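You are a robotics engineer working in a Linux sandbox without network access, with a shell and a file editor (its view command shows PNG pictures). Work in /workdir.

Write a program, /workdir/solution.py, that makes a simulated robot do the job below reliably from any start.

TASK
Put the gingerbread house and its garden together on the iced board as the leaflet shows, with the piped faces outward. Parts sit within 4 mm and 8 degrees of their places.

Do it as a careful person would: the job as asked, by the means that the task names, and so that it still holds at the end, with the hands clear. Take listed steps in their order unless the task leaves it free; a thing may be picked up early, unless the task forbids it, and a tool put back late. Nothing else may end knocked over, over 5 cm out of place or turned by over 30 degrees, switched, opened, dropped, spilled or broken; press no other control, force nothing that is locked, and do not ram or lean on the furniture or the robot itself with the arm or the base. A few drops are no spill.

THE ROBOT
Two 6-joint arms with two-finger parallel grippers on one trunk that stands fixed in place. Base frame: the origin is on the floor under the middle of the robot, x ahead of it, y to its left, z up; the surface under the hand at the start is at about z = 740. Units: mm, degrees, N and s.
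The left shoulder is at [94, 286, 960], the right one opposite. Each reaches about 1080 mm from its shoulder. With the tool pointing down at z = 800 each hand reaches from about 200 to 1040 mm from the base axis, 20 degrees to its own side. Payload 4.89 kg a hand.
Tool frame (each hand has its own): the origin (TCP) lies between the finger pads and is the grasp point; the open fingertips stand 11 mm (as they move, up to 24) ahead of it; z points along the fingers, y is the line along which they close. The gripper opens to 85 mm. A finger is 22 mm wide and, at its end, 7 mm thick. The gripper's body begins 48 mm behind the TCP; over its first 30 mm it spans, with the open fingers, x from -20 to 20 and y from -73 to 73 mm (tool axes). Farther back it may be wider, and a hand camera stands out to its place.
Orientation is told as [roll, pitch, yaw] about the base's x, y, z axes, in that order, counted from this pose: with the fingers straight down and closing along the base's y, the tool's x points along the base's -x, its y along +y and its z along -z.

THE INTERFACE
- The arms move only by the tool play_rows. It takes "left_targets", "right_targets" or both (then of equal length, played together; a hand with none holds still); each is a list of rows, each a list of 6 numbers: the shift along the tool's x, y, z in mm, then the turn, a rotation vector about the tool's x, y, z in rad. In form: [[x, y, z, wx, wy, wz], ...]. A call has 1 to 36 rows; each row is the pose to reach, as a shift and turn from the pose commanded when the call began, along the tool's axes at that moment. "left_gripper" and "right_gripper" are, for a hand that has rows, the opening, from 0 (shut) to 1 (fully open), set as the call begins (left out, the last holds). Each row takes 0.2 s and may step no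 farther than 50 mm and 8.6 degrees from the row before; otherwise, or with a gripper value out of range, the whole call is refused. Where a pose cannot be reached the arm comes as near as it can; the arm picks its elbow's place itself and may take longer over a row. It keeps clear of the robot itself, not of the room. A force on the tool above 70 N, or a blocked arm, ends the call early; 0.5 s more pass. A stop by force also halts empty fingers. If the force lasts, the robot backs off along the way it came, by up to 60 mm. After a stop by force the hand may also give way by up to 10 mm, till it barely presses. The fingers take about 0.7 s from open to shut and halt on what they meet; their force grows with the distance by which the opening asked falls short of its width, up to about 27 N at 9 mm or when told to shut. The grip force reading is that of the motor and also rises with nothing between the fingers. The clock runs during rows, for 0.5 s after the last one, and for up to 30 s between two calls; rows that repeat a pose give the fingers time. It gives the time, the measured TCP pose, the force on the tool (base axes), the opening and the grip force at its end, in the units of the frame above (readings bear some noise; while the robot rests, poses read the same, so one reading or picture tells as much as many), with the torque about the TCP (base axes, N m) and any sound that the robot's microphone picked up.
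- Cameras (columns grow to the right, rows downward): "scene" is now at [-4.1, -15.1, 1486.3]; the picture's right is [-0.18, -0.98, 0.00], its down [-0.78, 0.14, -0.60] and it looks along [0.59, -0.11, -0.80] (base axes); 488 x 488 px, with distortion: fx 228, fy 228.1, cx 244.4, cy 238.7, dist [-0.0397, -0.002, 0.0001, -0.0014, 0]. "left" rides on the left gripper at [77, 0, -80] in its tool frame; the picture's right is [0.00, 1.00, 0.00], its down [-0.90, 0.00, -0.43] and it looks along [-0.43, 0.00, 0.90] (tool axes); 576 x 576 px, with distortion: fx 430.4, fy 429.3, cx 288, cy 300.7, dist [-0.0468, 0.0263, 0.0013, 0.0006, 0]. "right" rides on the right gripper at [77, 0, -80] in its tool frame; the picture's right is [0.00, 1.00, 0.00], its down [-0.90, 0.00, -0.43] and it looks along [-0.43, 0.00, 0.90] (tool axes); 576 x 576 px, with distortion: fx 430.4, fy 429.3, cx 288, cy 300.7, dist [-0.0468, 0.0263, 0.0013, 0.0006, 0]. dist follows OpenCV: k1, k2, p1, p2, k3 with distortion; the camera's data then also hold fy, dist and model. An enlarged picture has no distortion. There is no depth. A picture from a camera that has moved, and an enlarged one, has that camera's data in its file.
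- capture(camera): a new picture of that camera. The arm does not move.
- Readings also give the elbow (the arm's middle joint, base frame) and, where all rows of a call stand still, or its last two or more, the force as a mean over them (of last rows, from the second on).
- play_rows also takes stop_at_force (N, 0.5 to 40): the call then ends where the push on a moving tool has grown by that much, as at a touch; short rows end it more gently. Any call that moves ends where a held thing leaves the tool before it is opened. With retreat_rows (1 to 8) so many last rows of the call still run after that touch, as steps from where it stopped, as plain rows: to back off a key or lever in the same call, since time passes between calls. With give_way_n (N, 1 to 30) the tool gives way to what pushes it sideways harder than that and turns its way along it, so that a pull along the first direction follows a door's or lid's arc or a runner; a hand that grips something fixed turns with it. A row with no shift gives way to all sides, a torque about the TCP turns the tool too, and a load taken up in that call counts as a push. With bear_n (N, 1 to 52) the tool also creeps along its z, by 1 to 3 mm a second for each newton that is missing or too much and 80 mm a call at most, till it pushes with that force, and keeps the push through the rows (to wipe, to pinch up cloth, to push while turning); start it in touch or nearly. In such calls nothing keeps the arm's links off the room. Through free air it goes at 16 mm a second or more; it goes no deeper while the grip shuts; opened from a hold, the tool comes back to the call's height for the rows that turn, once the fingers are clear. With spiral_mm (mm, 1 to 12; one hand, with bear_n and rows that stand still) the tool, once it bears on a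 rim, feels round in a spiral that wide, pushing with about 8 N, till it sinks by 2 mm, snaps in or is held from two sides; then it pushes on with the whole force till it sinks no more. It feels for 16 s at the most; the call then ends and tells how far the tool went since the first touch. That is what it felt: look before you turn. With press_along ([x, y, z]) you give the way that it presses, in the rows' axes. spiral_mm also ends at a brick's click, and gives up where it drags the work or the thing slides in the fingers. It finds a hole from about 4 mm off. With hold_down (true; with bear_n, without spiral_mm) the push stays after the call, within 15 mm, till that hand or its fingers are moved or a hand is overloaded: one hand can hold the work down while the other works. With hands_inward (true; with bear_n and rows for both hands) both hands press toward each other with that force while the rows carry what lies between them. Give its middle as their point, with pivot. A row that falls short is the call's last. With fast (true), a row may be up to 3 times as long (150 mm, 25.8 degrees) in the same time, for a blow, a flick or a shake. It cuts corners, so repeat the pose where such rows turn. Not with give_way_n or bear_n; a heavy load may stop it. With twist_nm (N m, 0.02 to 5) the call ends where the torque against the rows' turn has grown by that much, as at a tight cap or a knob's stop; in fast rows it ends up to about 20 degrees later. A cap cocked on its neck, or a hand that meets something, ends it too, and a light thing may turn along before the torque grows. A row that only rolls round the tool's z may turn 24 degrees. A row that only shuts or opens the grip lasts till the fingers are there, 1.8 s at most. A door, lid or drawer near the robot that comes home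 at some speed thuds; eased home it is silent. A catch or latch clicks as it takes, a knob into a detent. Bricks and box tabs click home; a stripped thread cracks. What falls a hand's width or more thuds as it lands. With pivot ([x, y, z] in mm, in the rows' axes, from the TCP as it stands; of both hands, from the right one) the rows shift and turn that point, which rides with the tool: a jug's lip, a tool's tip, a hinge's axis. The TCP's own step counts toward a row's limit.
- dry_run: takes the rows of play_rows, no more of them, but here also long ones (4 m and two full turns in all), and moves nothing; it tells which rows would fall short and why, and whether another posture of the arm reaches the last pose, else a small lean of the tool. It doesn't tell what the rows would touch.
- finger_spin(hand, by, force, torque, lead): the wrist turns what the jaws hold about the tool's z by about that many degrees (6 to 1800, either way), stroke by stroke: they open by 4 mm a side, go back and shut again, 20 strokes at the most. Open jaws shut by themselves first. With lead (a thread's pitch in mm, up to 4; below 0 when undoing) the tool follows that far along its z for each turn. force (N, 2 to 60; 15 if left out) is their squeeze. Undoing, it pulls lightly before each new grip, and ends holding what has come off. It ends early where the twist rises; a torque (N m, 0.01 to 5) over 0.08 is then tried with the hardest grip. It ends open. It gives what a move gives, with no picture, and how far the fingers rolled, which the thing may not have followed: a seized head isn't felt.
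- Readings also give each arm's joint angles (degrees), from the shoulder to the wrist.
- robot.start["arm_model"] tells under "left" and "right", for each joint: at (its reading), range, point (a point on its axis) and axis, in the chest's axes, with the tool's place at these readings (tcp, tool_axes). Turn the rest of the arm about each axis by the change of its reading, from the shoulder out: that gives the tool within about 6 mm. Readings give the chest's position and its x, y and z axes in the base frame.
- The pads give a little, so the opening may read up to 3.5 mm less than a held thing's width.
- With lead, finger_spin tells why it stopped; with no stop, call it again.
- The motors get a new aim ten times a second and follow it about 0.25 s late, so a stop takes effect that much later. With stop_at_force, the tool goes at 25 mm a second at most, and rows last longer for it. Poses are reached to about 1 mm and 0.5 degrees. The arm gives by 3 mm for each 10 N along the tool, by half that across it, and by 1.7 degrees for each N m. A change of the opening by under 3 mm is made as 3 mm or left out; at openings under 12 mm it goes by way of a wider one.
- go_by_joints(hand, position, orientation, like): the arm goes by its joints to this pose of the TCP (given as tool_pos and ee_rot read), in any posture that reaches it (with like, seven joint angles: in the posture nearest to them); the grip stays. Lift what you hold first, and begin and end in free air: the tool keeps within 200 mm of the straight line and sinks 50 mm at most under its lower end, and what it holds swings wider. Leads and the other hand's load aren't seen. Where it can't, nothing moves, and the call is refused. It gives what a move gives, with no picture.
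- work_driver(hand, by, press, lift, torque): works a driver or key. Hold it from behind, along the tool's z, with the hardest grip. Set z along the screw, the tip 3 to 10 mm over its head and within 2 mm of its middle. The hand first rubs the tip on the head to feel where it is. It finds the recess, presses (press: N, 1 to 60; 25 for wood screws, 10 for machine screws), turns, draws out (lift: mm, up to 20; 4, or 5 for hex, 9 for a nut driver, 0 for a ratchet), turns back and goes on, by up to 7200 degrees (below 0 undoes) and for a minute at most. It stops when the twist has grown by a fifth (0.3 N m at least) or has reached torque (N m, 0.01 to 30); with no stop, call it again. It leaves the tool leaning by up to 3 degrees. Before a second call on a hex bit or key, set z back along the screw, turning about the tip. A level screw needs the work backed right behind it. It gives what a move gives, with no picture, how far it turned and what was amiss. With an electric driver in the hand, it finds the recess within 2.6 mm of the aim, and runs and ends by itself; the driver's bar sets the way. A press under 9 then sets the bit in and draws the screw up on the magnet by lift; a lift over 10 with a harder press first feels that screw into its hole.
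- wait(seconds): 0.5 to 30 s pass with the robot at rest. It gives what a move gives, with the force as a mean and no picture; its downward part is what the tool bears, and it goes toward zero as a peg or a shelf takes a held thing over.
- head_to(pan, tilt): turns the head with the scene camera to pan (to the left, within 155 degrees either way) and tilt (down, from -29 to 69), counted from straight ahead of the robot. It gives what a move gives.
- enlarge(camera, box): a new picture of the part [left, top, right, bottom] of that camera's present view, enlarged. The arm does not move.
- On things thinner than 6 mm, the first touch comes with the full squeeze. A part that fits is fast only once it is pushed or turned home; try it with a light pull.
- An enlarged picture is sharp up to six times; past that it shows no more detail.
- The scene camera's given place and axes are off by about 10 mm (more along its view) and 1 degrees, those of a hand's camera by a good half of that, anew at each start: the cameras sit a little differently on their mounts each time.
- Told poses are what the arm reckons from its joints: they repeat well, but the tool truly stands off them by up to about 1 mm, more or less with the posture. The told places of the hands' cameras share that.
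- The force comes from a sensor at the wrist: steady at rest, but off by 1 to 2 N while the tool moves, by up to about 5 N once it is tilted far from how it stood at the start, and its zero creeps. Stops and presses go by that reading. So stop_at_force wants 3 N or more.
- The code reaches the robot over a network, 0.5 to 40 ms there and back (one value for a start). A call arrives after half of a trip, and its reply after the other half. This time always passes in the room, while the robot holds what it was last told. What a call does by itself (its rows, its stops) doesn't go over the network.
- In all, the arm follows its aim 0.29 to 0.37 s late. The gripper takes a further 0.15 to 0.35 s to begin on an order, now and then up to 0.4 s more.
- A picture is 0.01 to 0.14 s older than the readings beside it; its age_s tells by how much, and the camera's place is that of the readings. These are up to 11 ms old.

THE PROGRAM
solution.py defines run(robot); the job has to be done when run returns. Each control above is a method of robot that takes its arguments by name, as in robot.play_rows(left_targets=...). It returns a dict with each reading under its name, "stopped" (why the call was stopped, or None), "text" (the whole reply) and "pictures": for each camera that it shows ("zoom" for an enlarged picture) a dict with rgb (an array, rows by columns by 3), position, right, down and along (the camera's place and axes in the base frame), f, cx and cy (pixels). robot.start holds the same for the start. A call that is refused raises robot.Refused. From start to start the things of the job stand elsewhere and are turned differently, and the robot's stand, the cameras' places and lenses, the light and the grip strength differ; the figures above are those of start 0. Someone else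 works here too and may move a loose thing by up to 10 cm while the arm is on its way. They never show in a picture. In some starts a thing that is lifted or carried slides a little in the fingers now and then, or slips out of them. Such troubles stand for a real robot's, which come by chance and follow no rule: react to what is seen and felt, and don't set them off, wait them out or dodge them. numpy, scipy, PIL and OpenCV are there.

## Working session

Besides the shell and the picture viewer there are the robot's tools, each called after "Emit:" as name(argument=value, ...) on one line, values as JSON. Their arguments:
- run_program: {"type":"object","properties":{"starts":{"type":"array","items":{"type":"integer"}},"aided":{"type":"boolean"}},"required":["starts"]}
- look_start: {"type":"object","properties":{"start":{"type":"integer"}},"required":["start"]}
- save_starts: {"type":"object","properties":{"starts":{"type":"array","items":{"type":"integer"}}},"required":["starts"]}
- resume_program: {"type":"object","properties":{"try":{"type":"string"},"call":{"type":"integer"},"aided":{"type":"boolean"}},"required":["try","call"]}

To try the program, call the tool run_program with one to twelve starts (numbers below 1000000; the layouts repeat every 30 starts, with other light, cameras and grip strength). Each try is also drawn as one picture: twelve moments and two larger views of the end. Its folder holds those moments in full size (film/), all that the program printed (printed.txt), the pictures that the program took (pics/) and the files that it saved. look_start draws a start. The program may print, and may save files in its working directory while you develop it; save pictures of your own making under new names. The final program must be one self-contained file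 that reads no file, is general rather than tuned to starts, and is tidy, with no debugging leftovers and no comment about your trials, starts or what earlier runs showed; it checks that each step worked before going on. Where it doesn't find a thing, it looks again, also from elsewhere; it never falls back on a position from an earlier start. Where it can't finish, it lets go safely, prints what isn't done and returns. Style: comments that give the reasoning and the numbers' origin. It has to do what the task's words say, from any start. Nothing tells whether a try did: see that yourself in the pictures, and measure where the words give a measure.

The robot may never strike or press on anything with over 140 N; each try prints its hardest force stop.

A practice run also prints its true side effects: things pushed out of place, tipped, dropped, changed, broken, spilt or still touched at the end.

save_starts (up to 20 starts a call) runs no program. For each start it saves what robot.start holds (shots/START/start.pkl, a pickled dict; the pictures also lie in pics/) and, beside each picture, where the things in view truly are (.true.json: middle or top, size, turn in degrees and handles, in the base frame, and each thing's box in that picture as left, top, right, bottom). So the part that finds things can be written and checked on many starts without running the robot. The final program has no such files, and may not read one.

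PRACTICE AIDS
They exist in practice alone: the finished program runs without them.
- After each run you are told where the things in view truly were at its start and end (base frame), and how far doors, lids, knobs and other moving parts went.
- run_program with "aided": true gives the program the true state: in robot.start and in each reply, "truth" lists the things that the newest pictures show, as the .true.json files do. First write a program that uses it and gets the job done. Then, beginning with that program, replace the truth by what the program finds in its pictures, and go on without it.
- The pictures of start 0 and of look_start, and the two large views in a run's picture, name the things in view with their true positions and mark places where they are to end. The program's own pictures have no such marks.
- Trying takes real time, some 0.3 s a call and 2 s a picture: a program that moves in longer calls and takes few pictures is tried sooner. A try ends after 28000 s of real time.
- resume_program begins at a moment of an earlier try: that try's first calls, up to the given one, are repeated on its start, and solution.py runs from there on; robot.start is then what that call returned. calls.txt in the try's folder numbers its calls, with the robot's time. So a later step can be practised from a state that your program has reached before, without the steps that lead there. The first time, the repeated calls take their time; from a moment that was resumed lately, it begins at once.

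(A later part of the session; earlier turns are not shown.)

```bash
cd /workdir && cat src/g_robot.py src/h_cell.py
```

```text
# ------------------------------------------------------------------ controls


class Mishap(Exception):
    """A step didn't go as planned."""


class Lost(Mishap):
    """A thing isn't where it was thought to be."""


def polyline(corners, step):
    """Poses from the first corner through the others, at most `step` mm and 4 degrees apart."""
    poses = []
    for start, end in zip(corners, corners[1:]):
        distance, angle = gap(start, end)
        count, whole = int(max(distance / step, angle / 4)) + 1, to_step(inv(start) @ end)
        poses += [start @ from_step(whole * (i + 1) / count) for i in range(count)]
    return poses


class Arms:
    """The robot's controls, in poses of the base frame."""

    def __init__(self, robot):
        self.robot = robot
        self.read(robot.start)
        self.lenses = {camera: Shot(camera, picture) for camera, picture in robot.start["pictures"].items()}
        self.cameras = {hand: inv(self.tools[hand]) @ self.lenses[hand].told for hand in HANDS}

    def read(self, reply):
        self.reading = reply
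        self.tools = {hand: frame(Rotation.from_euler("xyz", reply[hand + "_ee_rot"], degrees=True).as_matrix() @ DOWN,
                                  reply[hand + "_tool_pos"]) for hand in HANDS}
        return reply["stopped"]

    def width(self, hand):
        return self.reading[hand + "_gripper_width"]

    def squeeze(self, hand):
        return self.reading[hand + "_grip_force"]

    def play(self, hand, poses, **options):
        """Pass through poses and rest at the last. Returns why the robot stopped short, if it did."""
        poses = [*poses, poses[-1]]
        for first in range(0, len(poses), 24):  # 24 rows of 7 degrees stay under half a turn
            rows = [to_step(inv(self.tools[hand]) @ pose).tolist() for pose in poses[first:first + 24]]
            if self.read(self.robot.play_rows(**{hand + "_targets": rows}, **options)):
                return self.reading["stopped"]
        return None

    def line(self, hand, goal, step=12.0, **options):
        return self.play(hand, polyline([self.tools[hand], goal], step), **options)

    @staticmethod
    def must(stopped):
        if stopped:
            raise Mishap(f"the arm stopped: {stopped}")

    def settle(self, hand, goal):
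        """Go to a pose and take out what the joints' play leaves over."""
        for _ in range(3):
            stopped = self.line(hand, goal)
            distance, angle = gap(self.tools[hand], goal)
            if stopped or distance + 1.5 * angle < 0.55:  # a degree counts as it does 85 mm from the TCP
                return stopped
        return None

    def feel_in(self, hand):
        """Bear down lightly and feel round for the slot."""
        self.read(self.robot.play_rows(**{hand + "_targets": [[0.0] * 6] * 5}, bear_n=5, spiral_mm=3,
                                       press_along=(-self.tools[hand][2, :3]).tolist()))

    def jaws(self, hand, opening):
        """Move the jaws. They may start late, so wait until they are there or stand still."""
        self.read(self.robot.play_rows(**{hand + "_targets": [[0.0] * 6] * 3, hand + "_gripper": opening / 85}))
        before = np.inf
        while abs(self.width(hand) - opening) > 1.2 and abs(self.width(hand) - before) > 0.5:
            before = self.width(hand)
            self.wait(0.5)

    def wait(self, seconds):
        self.read(self.robot.wait(seconds=seconds))

    def shoot(self, camera, box=None):
        reply = self.robot.enlarge(camera=camera, box=box) if box else self.robot.capture(camera=camera)
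        shot = Shot(camera, reply["pictures"]["zoom" if box else camera])
        if camera in HANDS:  # the camera's place is told more finely than the tool's
            self.tools[camera] = shot.told @ inv(self.cameras[camera])
        shot.tools = dict(self.tools)
        shot.limbs = [body for hand in HANDS
                      for body in (gripper(min(round(self.width(hand)), 85), hand), arm_at(hand, self.tools[hand]))]
        return shot


# ----------------------------------------------------------- moving and looking
# One hand works while the other waits high at its own side and lends its camera. That second view matters:
# a hand's own camera sees the biscuit that it holds edge-on.

SIDE = {"left": 1, "right": -1}
AMID = np.array([750, 0, TABLE])  # the middle of what the hands reach
AHEAD = 25.6  # a hand's camera looks this much farther ahead than its fingers point
# Spreads for Sight.fit.
STANDING = (3, 3, 0.5, 0, 0, 1)         # a rack or the board, near where it was last seen
SLOTTED = (2.5, 1, 0.4, 3, 0.4, 1)      # a biscuit, in the play of its slot
RESTING = {"candy": (3, 2, 2, 0, 2, 2), "roof": (2, 1, 1, 2, 1, 1)}
FALLEN = (2,) * 6
ASKANCE = (0.7, 0.7, 0.7, 0.12, 0.12, 0.12)  # a far camera, whose arm's errors show at that distance


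def camera_at(place, azimuth, tilt):
    """The tool pose that puts its camera at a place, looking some degrees off straight down toward an azimuth."""
    return shift(place) @ turn(Z, azimuth) @ turn(Y, AHEAD - tilt) @ frame(DOWN) @ shift(-CAMERA[:3, 3])


def share_in_view(eye, points, bodies):
    rays = unit(points - eye)
    hit = np.min([body.cast(apply(inv(body.pose), eye), rays @ body.pose[:3, :3])[0] for body in bodies], 0)
    return np.mean(hit > np.linalg.norm(points - eye, axis=1) - 1)


class Cell:
    """The robot and the kit as far as it is known, with the ways of moving among it and of seeing it."""

    def __init__(self, robot):
        self.arms = Arms(robot)
        self.board, self.racks = make_board(), [make_house_rack(), make_garden_rack()]
        self.kit = [self.board, *self.racks, make_leaflet()]
        self.parts = make_parts(*self.racks)
        self.sight = Sight(self.kit + self.parts)
        self.homes = {}

    def obstacles(self, without=None):
        return [body for body in self.sight.bodies if body.pose is not None and not body.hand and body is not without]

    def load(self, hand):
        return next((part for part in self.parts if part.hand == hand), None)

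    def whereabouts(self, part):
        return self.arms.tools[part.hand] @ part.pose if part.hand else part.pose

    def limbs(self, hand, tool):
        """A gripper and its arm at a pose, as obstacles."""
        return [gripper(round(self.arms.width(hand))).double(tool), arm_at(hand, tool)]

    def route(self, hand, goal):
        points = skin(gripper(round(self.arms.width(hand))))[::2]
        bodies = self.obstacles() + self.limbs(OTHER[hand], self.arms.tools[OTHER[hand]])
        for part in self.parts:
            if part.hand == hand:
                points = np.r_[points, apply(part.pose, skin(part))]
            elif part.hand:
                bodies.append(part.double(self.whereabouts(part)))
        return plan_route(hand, self.arms.tools[hand], goal, points, bodies)

    def reach(self, hand, goal):
        """Take a hand, with what it holds, up, across and down to a pose; tells whether there was a clear way."""
        poses = self.route(hand, goal)
        if poses is not None:
            self.arms.must(self.arms.play(hand, poses))
        return poses is not None

    def travel(self, hand, goal):
        if not self.reach(hand, goal):
            raise Mishap(f"the {hand} hand has no clear way")

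    def watch(self, hand, point):
        """Take a hand to its lookout, out of the other's way, with a point well within its picture."""
        place = np.array([450, 500 * SIDE[hand], 1330])
        ray = point - place
        now = self.arms.tools[hand] @ CAMERA
        if np.linalg.norm(now[:3, 3] - place) > 20 or unit(ray) @ now[:3, 2] < np.cos(np.radians(13)):
            tilt = np.degrees(np.arccos(-unit(ray)[2]))
            self.travel(hand, camera_at(place, np.clip(bearing(ray), -110, 110), min(tilt + 5, 60)))
        if self.arms.width(hand) < 80 and not self.load(hand):  # shut fingers would stand in the picture's middle
            self.arms.jaws(hand, 85)

    def close_up(self, camera, point, radius):
        """An enlarged picture of what lies within a radius of a point; six times is the most that is sharp."""
        lens = self.arms.lenses[camera]
        told = self.arms.tools[camera] @ self.arms.cameras[camera] if camera in HANDS else lens.told
        seen = apply(inv(told @ self.sight.mounts[camera]), point)
        half = np.clip(radius * lens.f / seen[2], lens.size[0] / 12, lens.size[0] / 2 - 1)
        middle = lens.pixels(seen).clip(half, lens.size - half)
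        return self.arms.shoot(camera, np.r_[middle - half, middle + half].round().tolist())

    def look(self, hand, point, radius=110):
        """Pictures of a place from the working hand, from the other hand and from the head."""
        return [self.arms.shoot(hand), self.close_up(OTHER[hand], point, radius), self.close_up("scene", point, radius)]

    def stand_under(self, pose):
        """The board or the rack that lies under a pose, if any."""
        return next((body for body in self.kit[:3]
                     if np.all(np.abs(apply(inv(body.pose), pose[:3, 3])[:2]) < body.half[:2])), None)

    def fit(self, shots, part, stands, spread, reaches=(16, 9, 4, 2)):
        """Fit a part and some stands, with what they carry; all but the first picture may be slightly askance.

        Returns the shares of the outlines that match.
        """
        cameras = {shot.camera: ASKANCE for shot in shots[1:]}
        free = {**{stand: STANDING for stand in stands}, **cameras}
        bodies = [body for body in self.sight.bodies if body is not part and (body in free or body.carrier in free)]
        for stand in stands:  # the errors of single postures and of partial views mustn't add up
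            stand.set(self.homes[stand])
        mounts = dict(self.sight.mounts)
        if part.kind == "lollipop":
            shares = self.sight.fit(shots, bodies, free, reaches)
            # A ball that stands free can only have its stick in the hole beneath it.
            shares[part] = fit_lollipop(self.sight, shots, part, cameras, 5 if part.hand or lolls(part, part.pose) else 30)
        else:
            shares = self.sight.fit(shots, [part, *bodies], {part: spread, **free}, reaches)
        self.sight.mounts = mounts
        for stand in stands:  # but it may have been nudged
            step = to_step(inv(self.homes[stand]) @ stand.pose) * (1, 1, 0, 0, 0, 1)
            self.homes[stand] = self.homes[stand] @ from_step(step * 0.2 * (shares[stand] > 0.65))
        return shares

    def tour(self, hand, poses, point, most=None):
        """Pictures from those of some poses to which there is a way, while the other hand watches a point."""
        self.watch(OTHER[hand], point)
        return list(itertools.islice((self.arms.shoot(hand) for pose in poses if self.reach(hand, pose)), most))

    def overviews(self):
        """Batches of pictures of the table from high above; each batch is from other places than the last."""
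        batches = [[(560, 90, 0, 22), (600, 330, 0, 32), (450, 500, -50, 42)],
                   [(520, 450, 40, 32), (600, 200, -35, 10), (450, 500, -75, 25)],
                   [(640, 0, 20, 25), (500, 300, 90, 15), (450, 500, -20, 30)]]
        for batch in batches:
            poses = {hand: [camera_at((x, y * SIDE[hand], 1340), azimuth * SIDE[hand], tilt)
                            for x, y, azimuth, tilt in batch] for hand in HANDS}
            yield [shot for hand in HANDS for shot in self.tour(hand, poses[hand], AMID)]

    def outlooks(self, hand, point, distance, bodies, room):
        """Poses with room round hand and arm, from which the hand's camera shows a point at a distance."""
        poses = [camera_at((0, 0, 0), azimuth, tilt)
                 for azimuth in range(-150, 151, 25) for tilt in (-10, 5, 20, 35, 50, 62)]
        poses = np.array([shift(point - apply(pose @ CAMERA, (0, -0.1 * distance, distance))) @ pose for pose in poses])
        return [pose for pose in poses[strain(hand, poses) < 1]
                if clearance(apply(pose, skin(gripper(85))), 0, bodies, room) >= room
                and arm_clearance(hand, joints_for(hand, pose[None]), bodies, room) >= room]

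    def views(self, hand, point, distance, count):
        """Some outlooks on a point, with the wrist turned as differently as can be."""
        poses, chosen = self.outlooks(hand, point, distance, self.obstacles(), 40), [frame(DOWN)]
        while poses and len(chosen) <= count:
            chosen.append(max(poses, key=lambda pose: min(gap(pose, other)[1] for other in chosen)))
        return sorted(chosen[1:], key=lambda pose: joints_for(hand, pose)[5])

    def free_hand(self, point):
        hands = [hand for hand in HANDS if not self.load(hand)]
        return min(hands, key=lambda hand: np.linalg.norm(point - shoulder_of(hand)))

    def circle(self, point, distance=280):
        """Pictures of a place from three sides."""
        hand = self.free_hand(point)
        return self.tour(hand, self.views(hand, point, distance, 3), point)

    def face(self, part, pose):
        """A picture of either face of a biscuit at a pose, as whole and as square on as can be had."""
        points, middle = apply(pose, inner_points(part, 8)), apply(pose, part.middle)
        hand, bodies = self.free_hand(middle), self.obstacles()

        def worth(outlook):
            eye = apply(outlook, CAMERA[:3, 3])
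            return share_in_view(eye, points, bodies) * (unit(eye - middle) @ pose[:3, 1]) ** 2

        return self.tour(hand, sorted(self.outlooks(hand, middle, 280, bodies, 40), key=worth, reverse=True), middle, 1)

    def peer(self, part, tool):
        """Bring the idle hand round from its lookout, if it can then see a part that is held at a pose much better."""
        idle, pose = OTHER[part.hand], tool @ part.pose
        bodies = self.obstacles() + self.limbs(part.hand, tool)
        points, middle = apply(pose, part.edges[::7, 0]), apply(pose, part.middle)
        own = unit(apply(tool, CAMERA[:3, 3]) - middle)

        def worth(outlook):
            """The share of the part in view, less where the view repeats the hand's own or takes a biscuit edge-on."""
            eye = apply(outlook, CAMERA[:3, 3])
            view = unit(eye - middle)
            facing = 0.3 + abs(view @ pose[:3, 1]) if part.biscuit else 1
            return share_in_view(eye, points, bodies) * np.linalg.norm(cross(view, own)) * facing

        least = 2 * worth(self.arms.tools[idle])
        for outlook in sorted(self.outlooks(idle, middle, 400, bodies, 70), key=worth, reverse=True) if least < 0.8 else ():
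            if worth(outlook) <= least or self.reach(idle, outlook):
                return

    def survey(self):
        """Find the kit, and measure the hand cameras' mounts on it."""
        for hand in HANDS:  # nothing is known yet, so the hands first rise clear of the table
            self.arms.must(self.arms.line(hand, shift(0, 0, max(1200 - self.arms.tools[hand][2, 3], 0))
                                          @ self.arms.tools[hand], 35))
        far = []
        for batch in self.overviews():
            far += batch
            if all([body.pose is not None or find_stand(self.sight, far, body) for body in self.kit]):
                break
        else:
            raise Mishap("the board, a rack or the leaflet is nowhere to be seen")
        near = []
        for hand in HANDS[::-1]:
            rack = min(self.racks, key=lambda body: np.linalg.norm(body.pose[:3, 3] - shoulder_of(hand)))
            for body, count in ((rack, 3), (self.board, 2)):
                near += self.tour(hand, self.views(hand, body.pose[:3, 3] + Z * 30, 330, count), self.board.pose[:3, 3])
        free = {**{body: (5, 5, 0.3, 0, 0, 1) for body in self.kit}, **{hand: self.sight.doubts[hand] for hand in HANDS}}
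        self.watch(HANDS[0], self.board.pose[:3, 3])
        self.sight.fit(far + near, self.obstacles(), free, (14, 8, 4, 2))
        for radius in (900, 400):  # the head's camera is first aimed roughly, on a wide picture
            head = [self.close_up("scene", self.board.pose[:3, 3], radius)]
            self.sight.fit(head, self.obstacles(), {"scene": self.sight.doubts["scene"]}, (14, 9, 6, 4, 2))
        self.sight.doubts = {}
        self.homes = {body: body.pose for body in self.kit}
        for part in self.parts:
            if part.pose is None and not self.find(part, far + near):
                self.search(part, self.board.pose[:3, 3])

    def search(self, part, point):
        """Look the table over again for stands that have been moved, and for a part that was lost near a point."""
        shots = []
        for i, batch in enumerate(self.overviews()):
            shots += batch
            for body in self.kit:
                pose, seen = body.pose, [other for other in self.obstacles(part) if body in (other, other.carrier)]
                shares = self.sight.fit(shots, seen, {body: (3, 3, 0, 0, 0, 1)})
                if np.mean(list(shares.values())) < 0.55 and not find_stand(self.sight, shots, body):
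                    body.set(pose)
                self.homes[body] = body.pose
            if part.hand or self.find(part, shots):
                return
            shots += self.circle(self.kit[i].pose[:3, 3] if i else np.r_[point[:2], TABLE + FLOOR])
            if self.find(part, shots):
                return
        raise Lost(f"the {part.name} is nowhere to be seen")

    def surroundings(self):
        """The cells of the plane within 200 mm of the board or a rack. What stands farther off is not the kit's."""
        points = PLANE.reshape(-1, 3) + Z * TABLE
        far = np.min([body.distance(apply(inv(body.pose), points)) for body in self.kit[:3]], 0)
        return far.reshape(PLANE.shape[:2]) < 200

    def find_lollipop(self, part, shots):
        for place in likely_balls(self.sight, shots, part.materials[0], self.surroundings()):
            part.set(shift(place))
            if fit_lollipop(self.sight, shots, part, {}, 0) > 0.55:
                near = self.circle(part.pose[:3, 3])  # from afar, other round things look much the same
                if near and fit_lollipop(self.sight, near, part, {}, 0) > 0.6:
                    return True
        part.set(None)
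        return False

    def find(self, part, shots):
        """Find a part anywhere among the kit, going nearer to where some shots show it; tells whether that worked."""
        def traces(pictures):
            return [Traces(self.sight, shot, part.materials[0]) for shot in pictures]

        if part.kind == "lollipop":
            return self.find_lollipop(part, shots)
        before = part.pose
        part.set(None)
        seen = traces(shots)
        point = likely_place(seen, part, self.surroundings())
        near = self.circle(point)
        seen += traces(near)
        pose = fallen_pose(self.sight, shots + near, seen, part, point)
        if pose is None:
            return False
        if part.biscuit:
            # The outline doesn't tell which way the piped face looks, unless the biscuit stands much as before.
            kept = [same for same in (pose, pose @ turn(Z, 180)) if before is not None and gap(same, before)[1] < 25]
            pose = kept[0] if kept else pose @ turn(Z, 0 if piped_in_front(seen + traces(self.face(part, pose)), part, pose) else 180)
        part.set(pose, self.stand_under(pose))
        part.fallen = True
        return True
```

```bash
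cd /workdir && cat src/f_find.py src/c_vision.py
```

```text
# ------------------------------------------------------------------- searching
# To find a thing anywhere, the pictures are mapped onto level planes over all that the arms can reach.

CELL = 4.0
PLANE = np.stack(np.meshgrid(np.arange(150, 1250, CELL), np.arange(-850, 850, CELL), 0, indexing="ij"), -1)[:, :, 0]


def plan_view(sight, shot, height):
    """The colours of a shot on the level plane at a height over the table, and where they are valid."""
    pixels = shot.pixels(apply(inv(sight.eye(shot)), PLANE + Z * (TABLE + height))).clip(-9, 9999).astype(np.float32)
    valid = np.ones(shot.size[::-1], np.uint8)
    for body in shot.limbs:
        for corners in (apply(sight.seen_from(shot, body), solid.corners) for solid in body.solids):
            if corners[:, 2].min() > 5:
                cv2.fillConvexPoly(valid, cv2.convexHull(shot.pixels(corners).astype(np.int32)), 0)
    valid = cv2.erode(valid, np.ones((21, 21), np.uint8), borderValue=0)
    return shot.colours(pixels), cv2.remap(valid, pixels[..., 0], pixels[..., 1], cv2.INTER_NEAREST)


def slopes(sight, shots, material, height):
    """Per cell of a plane, the direction in which a material's cue rises, as a vector up to 1 long."""
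    # From afar, wood must be told from biscuit as well as from the table: it is the yellower of the two.
    feature, least = (lambda c: c[..., 1] - c[..., 2], 14) if material == "wood" else CUES[material]
    total, count = np.zeros((*PLANE.shape[:2], 2), np.float32), 0.3
    for shot in shots:
        colours, valid = plan_view(sight, shot, height)
        slope = np.stack(np.gradient(cv2.GaussianBlur(feature(colours), (0, 0), 1.2)), -1) * valid[..., None]
        total += slope / np.sqrt(np.sum(slope ** 2, -1, keepdims=True) + (least / 3) ** 2)
        count = count + valid[..., None]
    return cv2.GaussianBlur((total / count).astype(np.float32), (0, 0), 0.8).transpose(2, 0, 1)


def peaks(scores, count, apart):
    """The indices of the highest points of a map that lie some cells apart."""
    scores = scores.copy()
    for _ in range(count):
        i, j = np.unravel_index(scores.argmax(), scores.shape)
        yield i, j
        scores[max(i - apart, 0):i + apart + 1, max(j - apart, 0):j + apart + 1] = -np.inf


def likely_poses(sight, shots, body, count=3):
    """Poses on the table at which the edges of a body's plainest material lie on steps of that material's cue."""
    material = {"board": "sheet", "leaflet": "ink"}.get(body.name, "wood")
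    probes = []
    for solid in (*body.solids, *body.marks):
        for point, along in solid.edges[:, :2] if solid.material == material else ():
            across = unit(np.cross(along, Z))
            probes.append((point, across * np.sign(across @ (point - solid.corners.mean(0)))))
    points, outward = np.moveaxis(np.random.default_rng(0).permutation(probes)[:90], 1, 0)
    heights = (points[:, 2] / 16).round() * 16
    rim = int(np.linalg.norm(points[:, :2], axis=1).max() / CELL) + 2
    maps = {h: np.pad(slopes(sight, shots, material, h), ((0, 0), (rim, rim), (rim, rim))) for h in set(heights)}
    rows, columns = PLANE.shape[:2]
    angles = np.arange(0, 360, 4)
    scores = np.zeros((len(angles), *PLANE[::2, ::2].shape[:2]), np.float32)
    for score, angle in zip(scores, angles):
        cells = (apply(turn(Z, angle), points) / CELL).round().astype(int) + rim
        for (i, j, _), (x, y, _), h in zip(cells, apply(turn(Z, angle), outward).tolist(), heights):
            slope = maps[h][:, i:i + rows:2, j:j + columns:2]
            score -= x * slope[0] + y * slope[1]
    return [shift(PLANE[2 * i, 2 * j] + Z * TABLE) @ turn(Z, angles[scores[:, i, j].argmax()])
            for i, j in peaks(scores.max(0), count, 2)]


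def likely_balls(sight, shots, colour, area, count=4):
    """Places, in an area of the plane, of round spots that have more of a colour than nearly all around them."""
    weights = np.float32((1, -2, 1) if colour == "red" else (-0.2, 1.2, -1))
    heights = BALL + np.array([0, RACK_FLOOR, 20])  # on the table, on a rack, on its rails or the board
    scores = []
    for height in heights:
        total, seen = 0, 1
        for shot in shots:
            colours, valid = plan_view(sight, shot, height)
            tint = cv2.GaussianBlur(colours @ weights, (0, 0), 0.9)
            ring = [np.roll(tint, (4.4 * heading(a)[:2]).round().astype(int), (0, 1)) for a in range(0, 360, 45)]
            total, seen = total + (tint - np.sort(ring, 0)[-2]).clip(0) * valid, seen + valid
        scores.append(total / seen * area)
    scores = np.array(scores)
    return [PLANE[i, j] + Z * (TABLE + heights[scores[:, i, j].argmax()]) for i, j in peaks(scores.max(0), count, 5)]


def streaks(sight, shot, ball, ways):
    """For directions from a lollipop's ball, how much like its stick the picture looks there.

    The stick is a pale bar that ends at the right length. It may be lighter or darker than what lies behind it,
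    but unlike a shadow it has sharp edges. Where it would be in view and isn't, that counts against the direction.
    """
    def colours(points):
        return np.log(shot.colours(shot.pixels(points).clip(-9, 9999)) + 12)

    def edge(points, outward):
        """From 0 to 1, how plainly the colour changes within 1 mm of some points, more than it does on either side."""
        profile = np.array([colours(points + outward * mm) for mm in np.arange(-3, 4) * 0.7])
        steps = np.linalg.norm(profile[2:] - profile[:-2], axis=-1)
        excess = (steps[1:-1].max(0) - 0.5 * (steps[0] + steps[-1]) - 0.015).clip(0)
        return excess / (excess + 0.05)

    pose = sight.seen_from(shot, ball)
    along = ways[:, None] @ pose[:3, :3].T
    ray = unit(pose[:3, 3] + along * STICK)
    aside = unit(cross(ray, along))
    onward = cross(aside, ray)
    # The tip's outline lies a little beyond its middle when it is seen at a slant.
    stick = pose[:3, 3] + (along * STICK + onward * 2.5 * np.abs(dot(along, ray))[..., None]) * np.linspace(0.3, 1, 12)[:, None]
    inner = colours(stick - onward * 1.5)
    # Warm light tints the stick, but then wood, whose rails are as wide as it is, shows still stronger colour.
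    behind = np.minimum(*(np.ptp(colours(stick + side * aside * 5), axis=-1) for side in (-1, 1)))
    pale = ((np.maximum(behind, 0.75) - np.ptp(inner, axis=-1)) / 0.15).clip(0, 1)
    left, right = (edge(stick[:, :-1] + side * aside * 3, side * aside) for side in (-1, 1))
    score = np.c_[(left + right + np.minimum(left, right)) / 3, 2 * edge(stick[:, -1:], onward)] * pale - 0.25
    # A coarse depth map round the ball tells which places are hidden.
    size = 1.5 * shot.f / pose[2, 3]
    cells, which = np.unique((shot.pixels(stick) / size).round() @ (1, 1j), return_inverse=True)
    pixels = np.c_[cells.real, cells.imag] * size
    depth = np.where(shot.shows(pixels, 6), sight.cast(shot, shot.rays(pixels))[0], 0)[which.reshape(score.shape)]
    seen = depth > np.linalg.norm(stick, axis=-1) - 1.5
    score[:, 2:] -= 3 * (np.linalg.norm(inner[:, 2:] - inner[:, 1:-1], axis=-1) - 0.2).clip(0, 0.3) * seen[:, 1:-1] * seen[:, :-2]
    return np.sum(score * seen, 1) * np.sqrt(1 - dot(along, ray)[:, 0] ** 2)  # a foreshortened bar proves less


def fit_lollipop(sight, shots, part, cameras, trust):
    """Fit the ball, turn the stick to the streak that runs from it, and fit the whole.

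    The `cameras` are trued on the ball, so that each of them sees the stick start at the right place. To leave
    the old place of its tip, the stick needs a streak that is better by `trust`. Returns the share of the outline
    that matches.
    """
    ball = Body("ball", part.solids[:1], pose=shift(part.pose[:3, 3]), hand=part.hand)
    others = Sight([ball if body is part else body for body in sight.bodies])
    others.mounts = sight.mounts
    pixels = int(max(6 * shot.f / np.linalg.norm(sight.seen_from(shot, ball)[:3, 3]) for shot in shots))
    others.fit(shots, [ball], {ball: (5, 1 if part.hand else 5, 5, 0, 0, 0), **cameras}, (pixels + 4, pixels // 2 + 3, 4, 2))
    old = unit(apply(part.pose, -Z * STICK) - ball.pose[:3, 3])
    k = np.arange(8000) + 0.5  # directions about 2.3 degrees apart
    ways = np.sqrt(1 - (1 - k / 4000) ** 2)[:, None] * heading(137.508 * k) + (k / 4000 - 1)[:, None] * Z
    ways = ways[ways @ old > (0.3 if trust else -1)]
    # The stick can't run into anything, but for a hole that it is in already.
    ends = apply(shots[0].tools[part.hand] @ ball.pose if part.hand else ball.pose, ways * (STICK - 4))
    room = [body.distance(apply(inv(body.pose), ends)) for body in sight.bodies
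            if body.pose is not None and not body.hand and body is not part]
    ways = np.r_[[old], ways[np.min([ends[:, 2] - TABLE, *room], 0) > -1]]
    off = np.degrees(np.arccos((ways @ old).clip(-1, 1)))
    scores = sum(streaks(others, shot, ball, ways) for shot in shots)
    axis = -ways[np.argmax(scores - trust * np.minimum(off / 15, 1) ** 2)] @ part.pose[:3, :3]
    part.set(ball.pose @ frame(part.pose[:3, :3]) @ turn_between(Z, axis), part.carrier, part.hand)
    return sight.fit(shots, [part], {part: (0.5, 0.5, 0.5, 3, 3, 0)}, (5, 3, 2))[part]


class Traces:
    """Where a shot shows a material's colour that the known bodies don't account for (1), and where it doesn't (-1)."""

    def __init__(self, sight, shot, material):
        self.shot, self.eye = shot, sight.eye(shot)
        red, green, blue = np.moveaxis(shot.rgb, 2, 0)
        scale = shot.f / (self.eye[2, 3] - TABLE)  # pixels to the mm, roughly

        def patch(mm):
            return cv2.getStructuringElement(cv2.MORPH_ELLIPSE, [int(mm * scale / 2) * 2 + 3] * 2)

        redness = red - 2 * green + blue  # about nothing on white, grey and wood
        if material == "sugar":  # a narrow pale band, which its stripes make redder than what lies on either side
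            band = cv2.morphologyEx(cv2.GaussianBlur(redness, (0, 0), 2 * scale), cv2.MORPH_TOPHAT, patch(22))
            hue = np.minimum((band - 5) / 4, (blue - 0.55 * red) / 15)
        elif material == "biscuit":  # it comes to 0.12 or more, and wood in shade to 0.03
            hue = (redness / (red + green + blue + 30) - 0.07) / 0.035
        else:
            hue = (ratio(green, red) - 0.14) / 0.06
        whole = cv2.morphologyEx(hue.clip(-1, 1), cv2.MORPH_CLOSE, patch(7))  # over the piping
        self.piping = cv2.morphologyEx(np.log(blue + 25), cv2.MORPH_TOPHAT, patch(7)) > 0.3
        columns, rows = (np.arange(1, size, 3) for size in shot.size)
        depth, hit = sight.cast(shot, shot.rays(np.stack(np.meshgrid(columns, rows), -1).reshape(-1, 2)))
        known, depth = (np.kron(v.reshape(len(rows), -1), np.ones((3, 3)))[:shot.size[1], :shot.size[0]]
                        for v in (np.isin(hit, ("green",) if material == "green" else ("biscuit", "red")), np.minimum(depth, 9999)))
        self.known = cv2.dilate(known, patch(5)) > 0
        self.signs, self.depth = np.where(self.known, np.minimum(whole, 0), whole), cv2.erode(depth, patch(2))

    def at(self, points, values):
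        """The values of a map at points of the base frame; 0 where a point is hidden or out of view."""
        seen = apply(inv(self.eye), points).astype(np.float32)
        pixels = self.shot.pixels(seen).round().astype(int)
        column, row = np.moveaxis(pixels.clip(0, self.shot.size - 1), -1, 0)
        return values[row, column] * (self.shot.shows(pixels, 8) & (dot(seen, seen) < (self.depth[row, column] + 4) ** 2))


def inner_points(part, spacing, inset=0.0):
    """A grid on the part's middle plane."""
    xs, zs = (np.arange(-100, 130, spacing) + spacing / 3 for _ in range(2))
    grid = np.stack(np.meshgrid(xs, 0, zs), -1).reshape(-1, 3)
    return grid[np.max([part.distance(grid + inset * way) for way in (X, -X, Z, -Z)], 0) <= 0]


def likely_place(traces, part, area):
    """Where most of a part's colour is unaccounted for, in an area of the plane."""
    heights = np.array([6, 16, 28, 45, 70])
    scores = np.zeros((len(heights), *area.shape), np.float32)
    for score, height in zip(scores, heights):
        points = PLANE[area] + Z * (TABLE + height)
        score[area] = (sum(trace.at(points, trace.signs) for trace in traces) - 0.5).clip(0)
        score[:] = cv2.GaussianBlur(score, (0, 0), part.radius / 3 / CELL)
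    k, i, j = np.unravel_index(scores.argmax(), scores.shape)
    return PLANE[i, j] + Z * (TABLE + heights[k])


def covering_poses(traces, part, place):
    """Poses near a place in which a part covers the traces best, found by a random search that narrows down."""
    rng, flat = np.random.default_rng(0), part.kind != "candy"
    points = inner_points(part, part.radius / 12 if flat else 3) - part.middle

    def cover(turns, middles):
        spread = points @ turns.as_matrix().transpose(0, 2, 1) + middles[:, None]
        total = np.minimum(spread[..., 2].min(1) - TABLE, 0) / 10
        for trace in traces:  # each view counts by the area that the part has in it
            facing = np.abs(dot(turns.apply(Y), unit(middles - trace.eye[:3, 3]))) + 0.15 if flat else 1
            total = total + trace.at(spread, trace.signs).mean(1) * facing
        return total

    turns, middles = Rotation.random(600, rng), place + rng.normal(0, 0.2 * part.radius, (600, 3))
    scores = cover(turns, middles)
    for count, step in ((300, 0.2), (120, 0.12), (50, 0.07), (25, 0.04), (25, 0.02)):
        best = np.argsort(-scores)[:count]
        turns, middles, scores = turns[best], middles[best], scores[best]
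        for _ in range(25):
            size = step * rng.random((count, 1)) * 2
            new = (Rotation.from_rotvec(size * rng.normal(size=(count, 3))) * turns,
                   middles + size * part.radius * 0.6 * rng.normal(size=(count, 3)))
            tried = cover(*new)
            better = tried > scores
            turns[better], middles[better], scores[better] = new[0][better], new[1][better], tried[better]
    poses = []
    for k in np.argsort(-scores):
        pose = frame(turns[k].as_matrix(), middles[k]) @ shift(-part.middle)
        if all(pose[:3, 2 * flat] @ other[:3, 2 * flat] < 0.94 for other in poses):
            poses.append(pose)
    return poses[:4]


def fallen_pose(sight, shots, traces, part, place):
    """The pose of a biscuit or the candy stick near a place, however it lies; None if it isn't there."""
    poses, tried = covering_poses(traces, part, place), [(1.2, None)]  # a perfect match scores 2
    poses.append(part.upended(poses[0]))  # that covers nearly the same
    for pose in poses:
        part.set(pose, pivot=part.middle)
        share = sight.fit(shots, [part], {part: (4, 4, 4, 6, 6, 6)}, (8, 5, 3, 2))[part]
        signs = np.array([trace.at(apply(part.pose, inner_points(part, 3)), trace.signs) for trace in traces])
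        tried.append((share + signs.sum() / max(np.abs(signs).sum(), signs.shape[1]), part.pose))
    part.set(None)
    return max(tried, key=lambda entry: entry[0])[1]


def piped_in_front(traces, part, pose):
    """Whether the piping is on the front of a biscuit at a pose. It covers at least 3% of its face."""
    points, votes = inner_points(part, 1.5, 4), 0
    for trace in traces:
        facing = unit(apply(pose, part.middle) - trace.eye[:3, 3]) @ pose[:3, 1]
        face = apply(pose, points - Y * 3.5 * np.sign(facing))
        votes += facing ** 3 * trace.at(face, (trace.piping - 0.02) * (trace.signs > 0)).sum()
    return votes > 0


def find_stand(sight, shots, body):
    """Find the board, a rack or the leaflet anywhere, with what it carries; tells whether that worked."""
    seen = [body] + [other for other in sight.bodies if other.carrier is body]
    angles = (0,) if body.name == "leaflet" else (0, 180)  # a half turn doesn't change the others' outlines
    mounts = sight.mounts
    tried = [(0.62, None, mounts)]  # the least share of the outlines that has to match
    for pose in likely_poses(sight, shots, body):
        for angle in angles:
            body.set(pose @ turn(Z, angle))
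            sight.mounts = dict(mounts)
            shares = sight.fit(shots, seen, {body: (15, 15, 0, 0, 0, 5), **sight.doubts}, (12, 7, 4, 2))
            tried.append((np.mean(list(shares.values())), body.pose, sight.mounts))
        if max(entry[0] for entry in tried) > 0.75:
            break
    _, body.local, sight.mounts = max(tried, key=lambda entry: entry[0])
    return body.pose is not None


# -------------------------------------------------------------------- vision
# Things are found by laying their models' outlines on the edges in the pictures.


def ratio(a, b):
    return (a - b) / (a + b + 12.0)  # the 12 keeps grain in dark places from counting as colour


# For each material: a picture feature that is higher on it than beside it, and the least step that counts.
# Hues are cut off at about that of white, or piping would pass for biscuit in front of something green.
CUES = {
    "biscuit": (lambda c: ratio(c[..., 0], c[..., 1]).clip(0.04), 0.07),
    "green": (lambda c: ratio(c[..., 1], c[..., 0]).clip(0), 0.07),
    "wood": (lambda c: ratio(c[..., 0], c[..., 2]), 0.08),
    "red": (lambda c: ratio(c[..., 0], c[..., 1]).clip(0.04), 0.12),
    "yellow": (lambda c: ratio(c[..., 1], c[..., 2]), 0.08),
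    "sugar": (lambda c: np.log(c[..., 2] + 12), 0.08),
    "sheet": (lambda c: np.log(c.mean(-1) + 12), 0.04),
    "icing": (lambda c: np.log(c.mean(-1) + 12), 0.04),
    "ink": (lambda c: -np.log(c[..., 2] + 12), 0.15),
    "hole": (lambda c: -np.log(c.mean(-1) + 12), 0.1),
}
# How far (mm) a material's edges may seem to lie from their places: the sheet's silver rim may show dark or bright.
ROUGHNESS = {"sheet": 4.0, "wood": 1.0, "icing": 0.7, "rim": 0.7}


class Shot:
    """One picture, freed of distortion, with the places of its camera and the tools, and the robot's own bodies."""

    def __init__(self, camera, picture):
        self.camera, self.tools, self.limbs = camera, {}, []
        axes = np.array([picture["right"], picture["down"], picture["along"]], float).T
        self.told = frame(Rotation.from_matrix(axes).as_matrix(), picture["position"])
        self.f, self.centre = picture["f"], np.array([picture["cx"], picture["cy"]], float)
        rgb = np.ascontiguousarray(picture["rgb"])
        if "dist" in picture:
            lens = np.array([[self.f, 0, picture["cx"]], [0, picture["fy"], picture["cy"]], [0, 0, 1]])
            pinhole = lens.copy()
            pinhole[1, 1] = self.f
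            rgb = cv2.undistort(rgb, lens, np.asarray(picture["dist"], float), None, pinhole)
        self.rgb = cv2.GaussianBlur(rgb.astype(np.float32), (0, 0), 0.7)
        self.size = np.array(rgb.shape[1::-1])

    def pixels(self, points):
        """Pixels of points given in the camera's frame."""
        return points[..., :2] / np.maximum(points[..., 2:], 1.0) * self.f + self.centre

    def rays(self, pixels):
        flat = (np.asarray(pixels, float) - self.centre) / self.f
        return unit(np.concatenate([flat, np.ones_like(flat[..., :1])], -1))

    def shows(self, pixels, margin=0):
        return np.all((pixels >= margin) & (pixels <= self.size - 1 - margin), -1)

    def colours(self, pixels):
        """Colours at an array (rows, columns, 2) of pixels."""
        at = pixels.astype(np.float32)
        return cv2.remap(self.rgb, at[..., 0], at[..., 1], cv2.INTER_CUBIC, borderMode=cv2.BORDER_REPLICATE).clip(0)


class Sight:
    """What the cameras can tell about the bodies, given each camera's error on its mount."""

    def __init__(self, bodies):
        self.mounts = {camera: np.eye(4) for camera in ("scene", "left", "right")}
        # How far the mounts may be off, as the robot's notes tell it, until they have been measured.
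        self.doubts = {"left": (6, 6, 8, 0.6, 0.6, 0.6), "right": (6, 6, 8, 0.6, 0.6, 0.6), "scene": (9, 9, 12, 1, 1, 1)}
        self.bodies = bodies

    def eye(self, shot):
        return shot.told @ self.mounts[shot.camera]

    def seen_from(self, shot, body):
        """The body's pose in the camera's frame."""
        return inv(self.eye(shot)) @ (shot.tools[body.hand] @ body.pose if body.hand else body.pose)

    def cast(self, shot, rays):
        distance, material = np.full(len(rays), np.inf), np.full(len(rays), "", "U8")
        for body in self.bodies + shot.limbs:
            if body.pose is not None:
                back = inv(self.seen_from(shot, body))
                d, m = body.cast(back[:3, 3], rays @ back[:3, :3].T)
                material, distance = np.where(d < distance, m, material), np.minimum(d, distance)
        return distance, material

    def outline(self, shot, body):
        """The visible samples of a body's outline: points on the body, outward picture normals, materials."""
        pose = self.seen_from(shot, body)
        points = apply(pose, body.edges[:, 0])
        along, first, second = np.moveaxis(body.edges[:, 1:] @ pose[:3, :3].T, 1, 0)
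        sight = unit(points)
        keep = (np.sum(first * sight, 1) * np.sum(second * sight, 1) < 0) & (points[:, 2] > 20)
        keep &= (np.abs(np.sum(along * sight, 1)) < 0.97) & shot.shows(shot.pixels(points), 6)
        points, along, sight, material = points[keep], along[keep], sight[keep], body.edge_materials[keep]
        across = np.cross(along, sight)
        across *= np.sign(np.sum(across * (first + second)[keep], 1))[:, None]
        normals, pixels = unit(across[:, :2]), shot.pixels(points)
        depth = np.linalg.norm(points, axis=1)
        probes = np.concatenate([pixels + normals * offset for offset in (-2, 0, 3)])
        distance, hit = (a.reshape(3, -1) for a in self.cast(shot, shot.rays(probes)))
        # The edge must not be hidden, nor lie against more of its own material (a joint between two pieces).
        clear = (distance[1] > depth - 1.5) & ((distance[0] > depth - 12) | (hit[0] == material))
        clear &= (distance[2] > depth - 6) & (hit[2] != material)
        return body.edges[keep, 0][clear], normals[clear], material[clear]

    def match(self, shot, body, outline, reach):
        """For an outline's samples: the pixel of the matching edge within `reach` pixels, and whether there is one."""
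        points, normals, material = outline
        pixels = shot.pixels(apply(self.seen_from(shot, body), points))
        if not len(points):
            return pixels, np.zeros(0, bool)
        offsets = np.arange(-reach - 3, reach + 3.1, 0.5)
        line = pixels[:, None] + normals[:, None] * offsets[:, None]
        beside = normals[:, None, ::-1] * (1, -1)
        profile = np.mean([shot.colours(line + beside * k) for k in (-1, 0, 1)], 0)
        slope = np.linalg.norm(profile[:, 7:-5] - profile[:, 5:-7], axis=2)
        score = np.where(slope > 4, slope, 0)
        for name, (feature, least) in CUES.items():
            rows = material == name
            if rows.any():
                value = feature(profile[rows])
                step = (value[:, :-12] + value[:, 2:-10] - value[:, 10:-2] - value[:, 12:]) / 2
                score[rows] = np.where(step > least, np.sqrt(score[rows]) * np.minimum(step, 4 * least), 0)
        offsets = offsets[6:-6]
        peak = np.zeros_like(score, bool)
        peak[:, 1:-1] = (slope[:, 1:-1] >= slope[:, :-2]) & (slope[:, 1:-1] > slope[:, 2:])
        score = score * peak * np.exp(-0.5 * (offsets / reach) ** 2) * shot.shows(line[:, 6:-6], 3)
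        best = score.argmax(1).clip(1, len(offsets) - 2)
        before, top, after = (slope[np.arange(len(best)), best + k] for k in (-1, 0, 1))
        fine = offsets[best] + 0.25 * (before - after) / np.minimum(before - 2 * top + after, -1e-6)
        found = score.max(1) > 0
        return pixels + normals * np.where(found, fine, 0)[:, None], found

    def fit(self, shots, bodies, free, reaches=(10, 6, 3, 2)):
        """Move bodies and camera mounts until the bodies' outlines lie on the edges in the shots.

        `free` maps a body or a camera's name to the spread expected along and about its own three axes (0 holds
        it). A body takes along what it carries. Returns, per body, the share of its outline that was matched.
        """
        pairs = list(itertools.product(shots, bodies))
        keys = list(free)
        spread = np.array([np.r_[free[k][:3], np.radians(free[k][3:])] for k in keys]).ravel()
        prior = [self.mounts[k] if isinstance(k, str) else k.local @ k.pivot for k in keys]
        state, outlines, hits = np.zeros(len(spread)), None, {}
        for reach in reaches:
            if outlines is None or reach > 2:
                outlines = [self.outline(shot, body) for shot, body in pairs]
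            matches = [self.match(*pair, outline, reach) for pair, outline in zip(pairs, outlines)]
            for _ in range(4):
                normal, pull = np.eye(len(state)), -state / np.maximum(spread, 1e-12)
                hits = {body: [] for body in bodies}
                for (shot, body), (points, normals, material), (targets, found) in zip(pairs, outlines, matches):
                    if not len(points):
                        continue
                    seen = apply(self.seen_from(shot, body), points)
                    miss = np.sum((targets - shot.pixels(seen)) * normals, 1)
                    scale = shot.f / seen[:, 2]  # pixels to the mm
                    rough = sum(mm * (material == name) for name, mm in ROUGHNESS.items()) * scale
                    hits[body] += list((found & (np.abs(miss) < np.maximum(1.5, 0.6 * scale)))[rough < 8])
                    slope = np.c_[normals, -np.sum(normals * seen[:, :2], 1) / seen[:, 2]] * scale[:, None]
                    rows = np.zeros((len(points), len(state)))
                    for key in {body, body.carrier, shot.camera} & set(keys):
                        back = np.eye(4) if key == shot.camera else inv(self.seen_from(shot, key) @ key.pivot)
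                        own = slope @ back[:3, :3].T * (-1 if key == shot.camera else 1)
                        rows[:, 6 * keys.index(key):][:, :6] = np.c_[own, cross(apply(back, seen), own)]
                    rows *= spread
                    # Neighbouring samples err alike, so each counts as if it were off by 2 pixels.
                    weight = found / (1 + (miss / max(0.7, reach / 4)) ** 2) / (2.0 ** 2 + rough ** 2)
                    normal += rows.T @ (rows * weight[:, None])
                    pull += rows.T @ (weight * miss)
                state += spread * np.linalg.solve(normal, pull)
                for i, key in enumerate(keys):
                    moved = prior[i] @ from_step(state[6 * i:6 * i + 6])
                    if isinstance(key, str):
                        self.mounts[key] = moved
                    else:
                        key.local = moved @ inv(key.pivot)
        return {body: np.sum(hit) / max(len(hit), 12) for body, hit in hits.items()}
```

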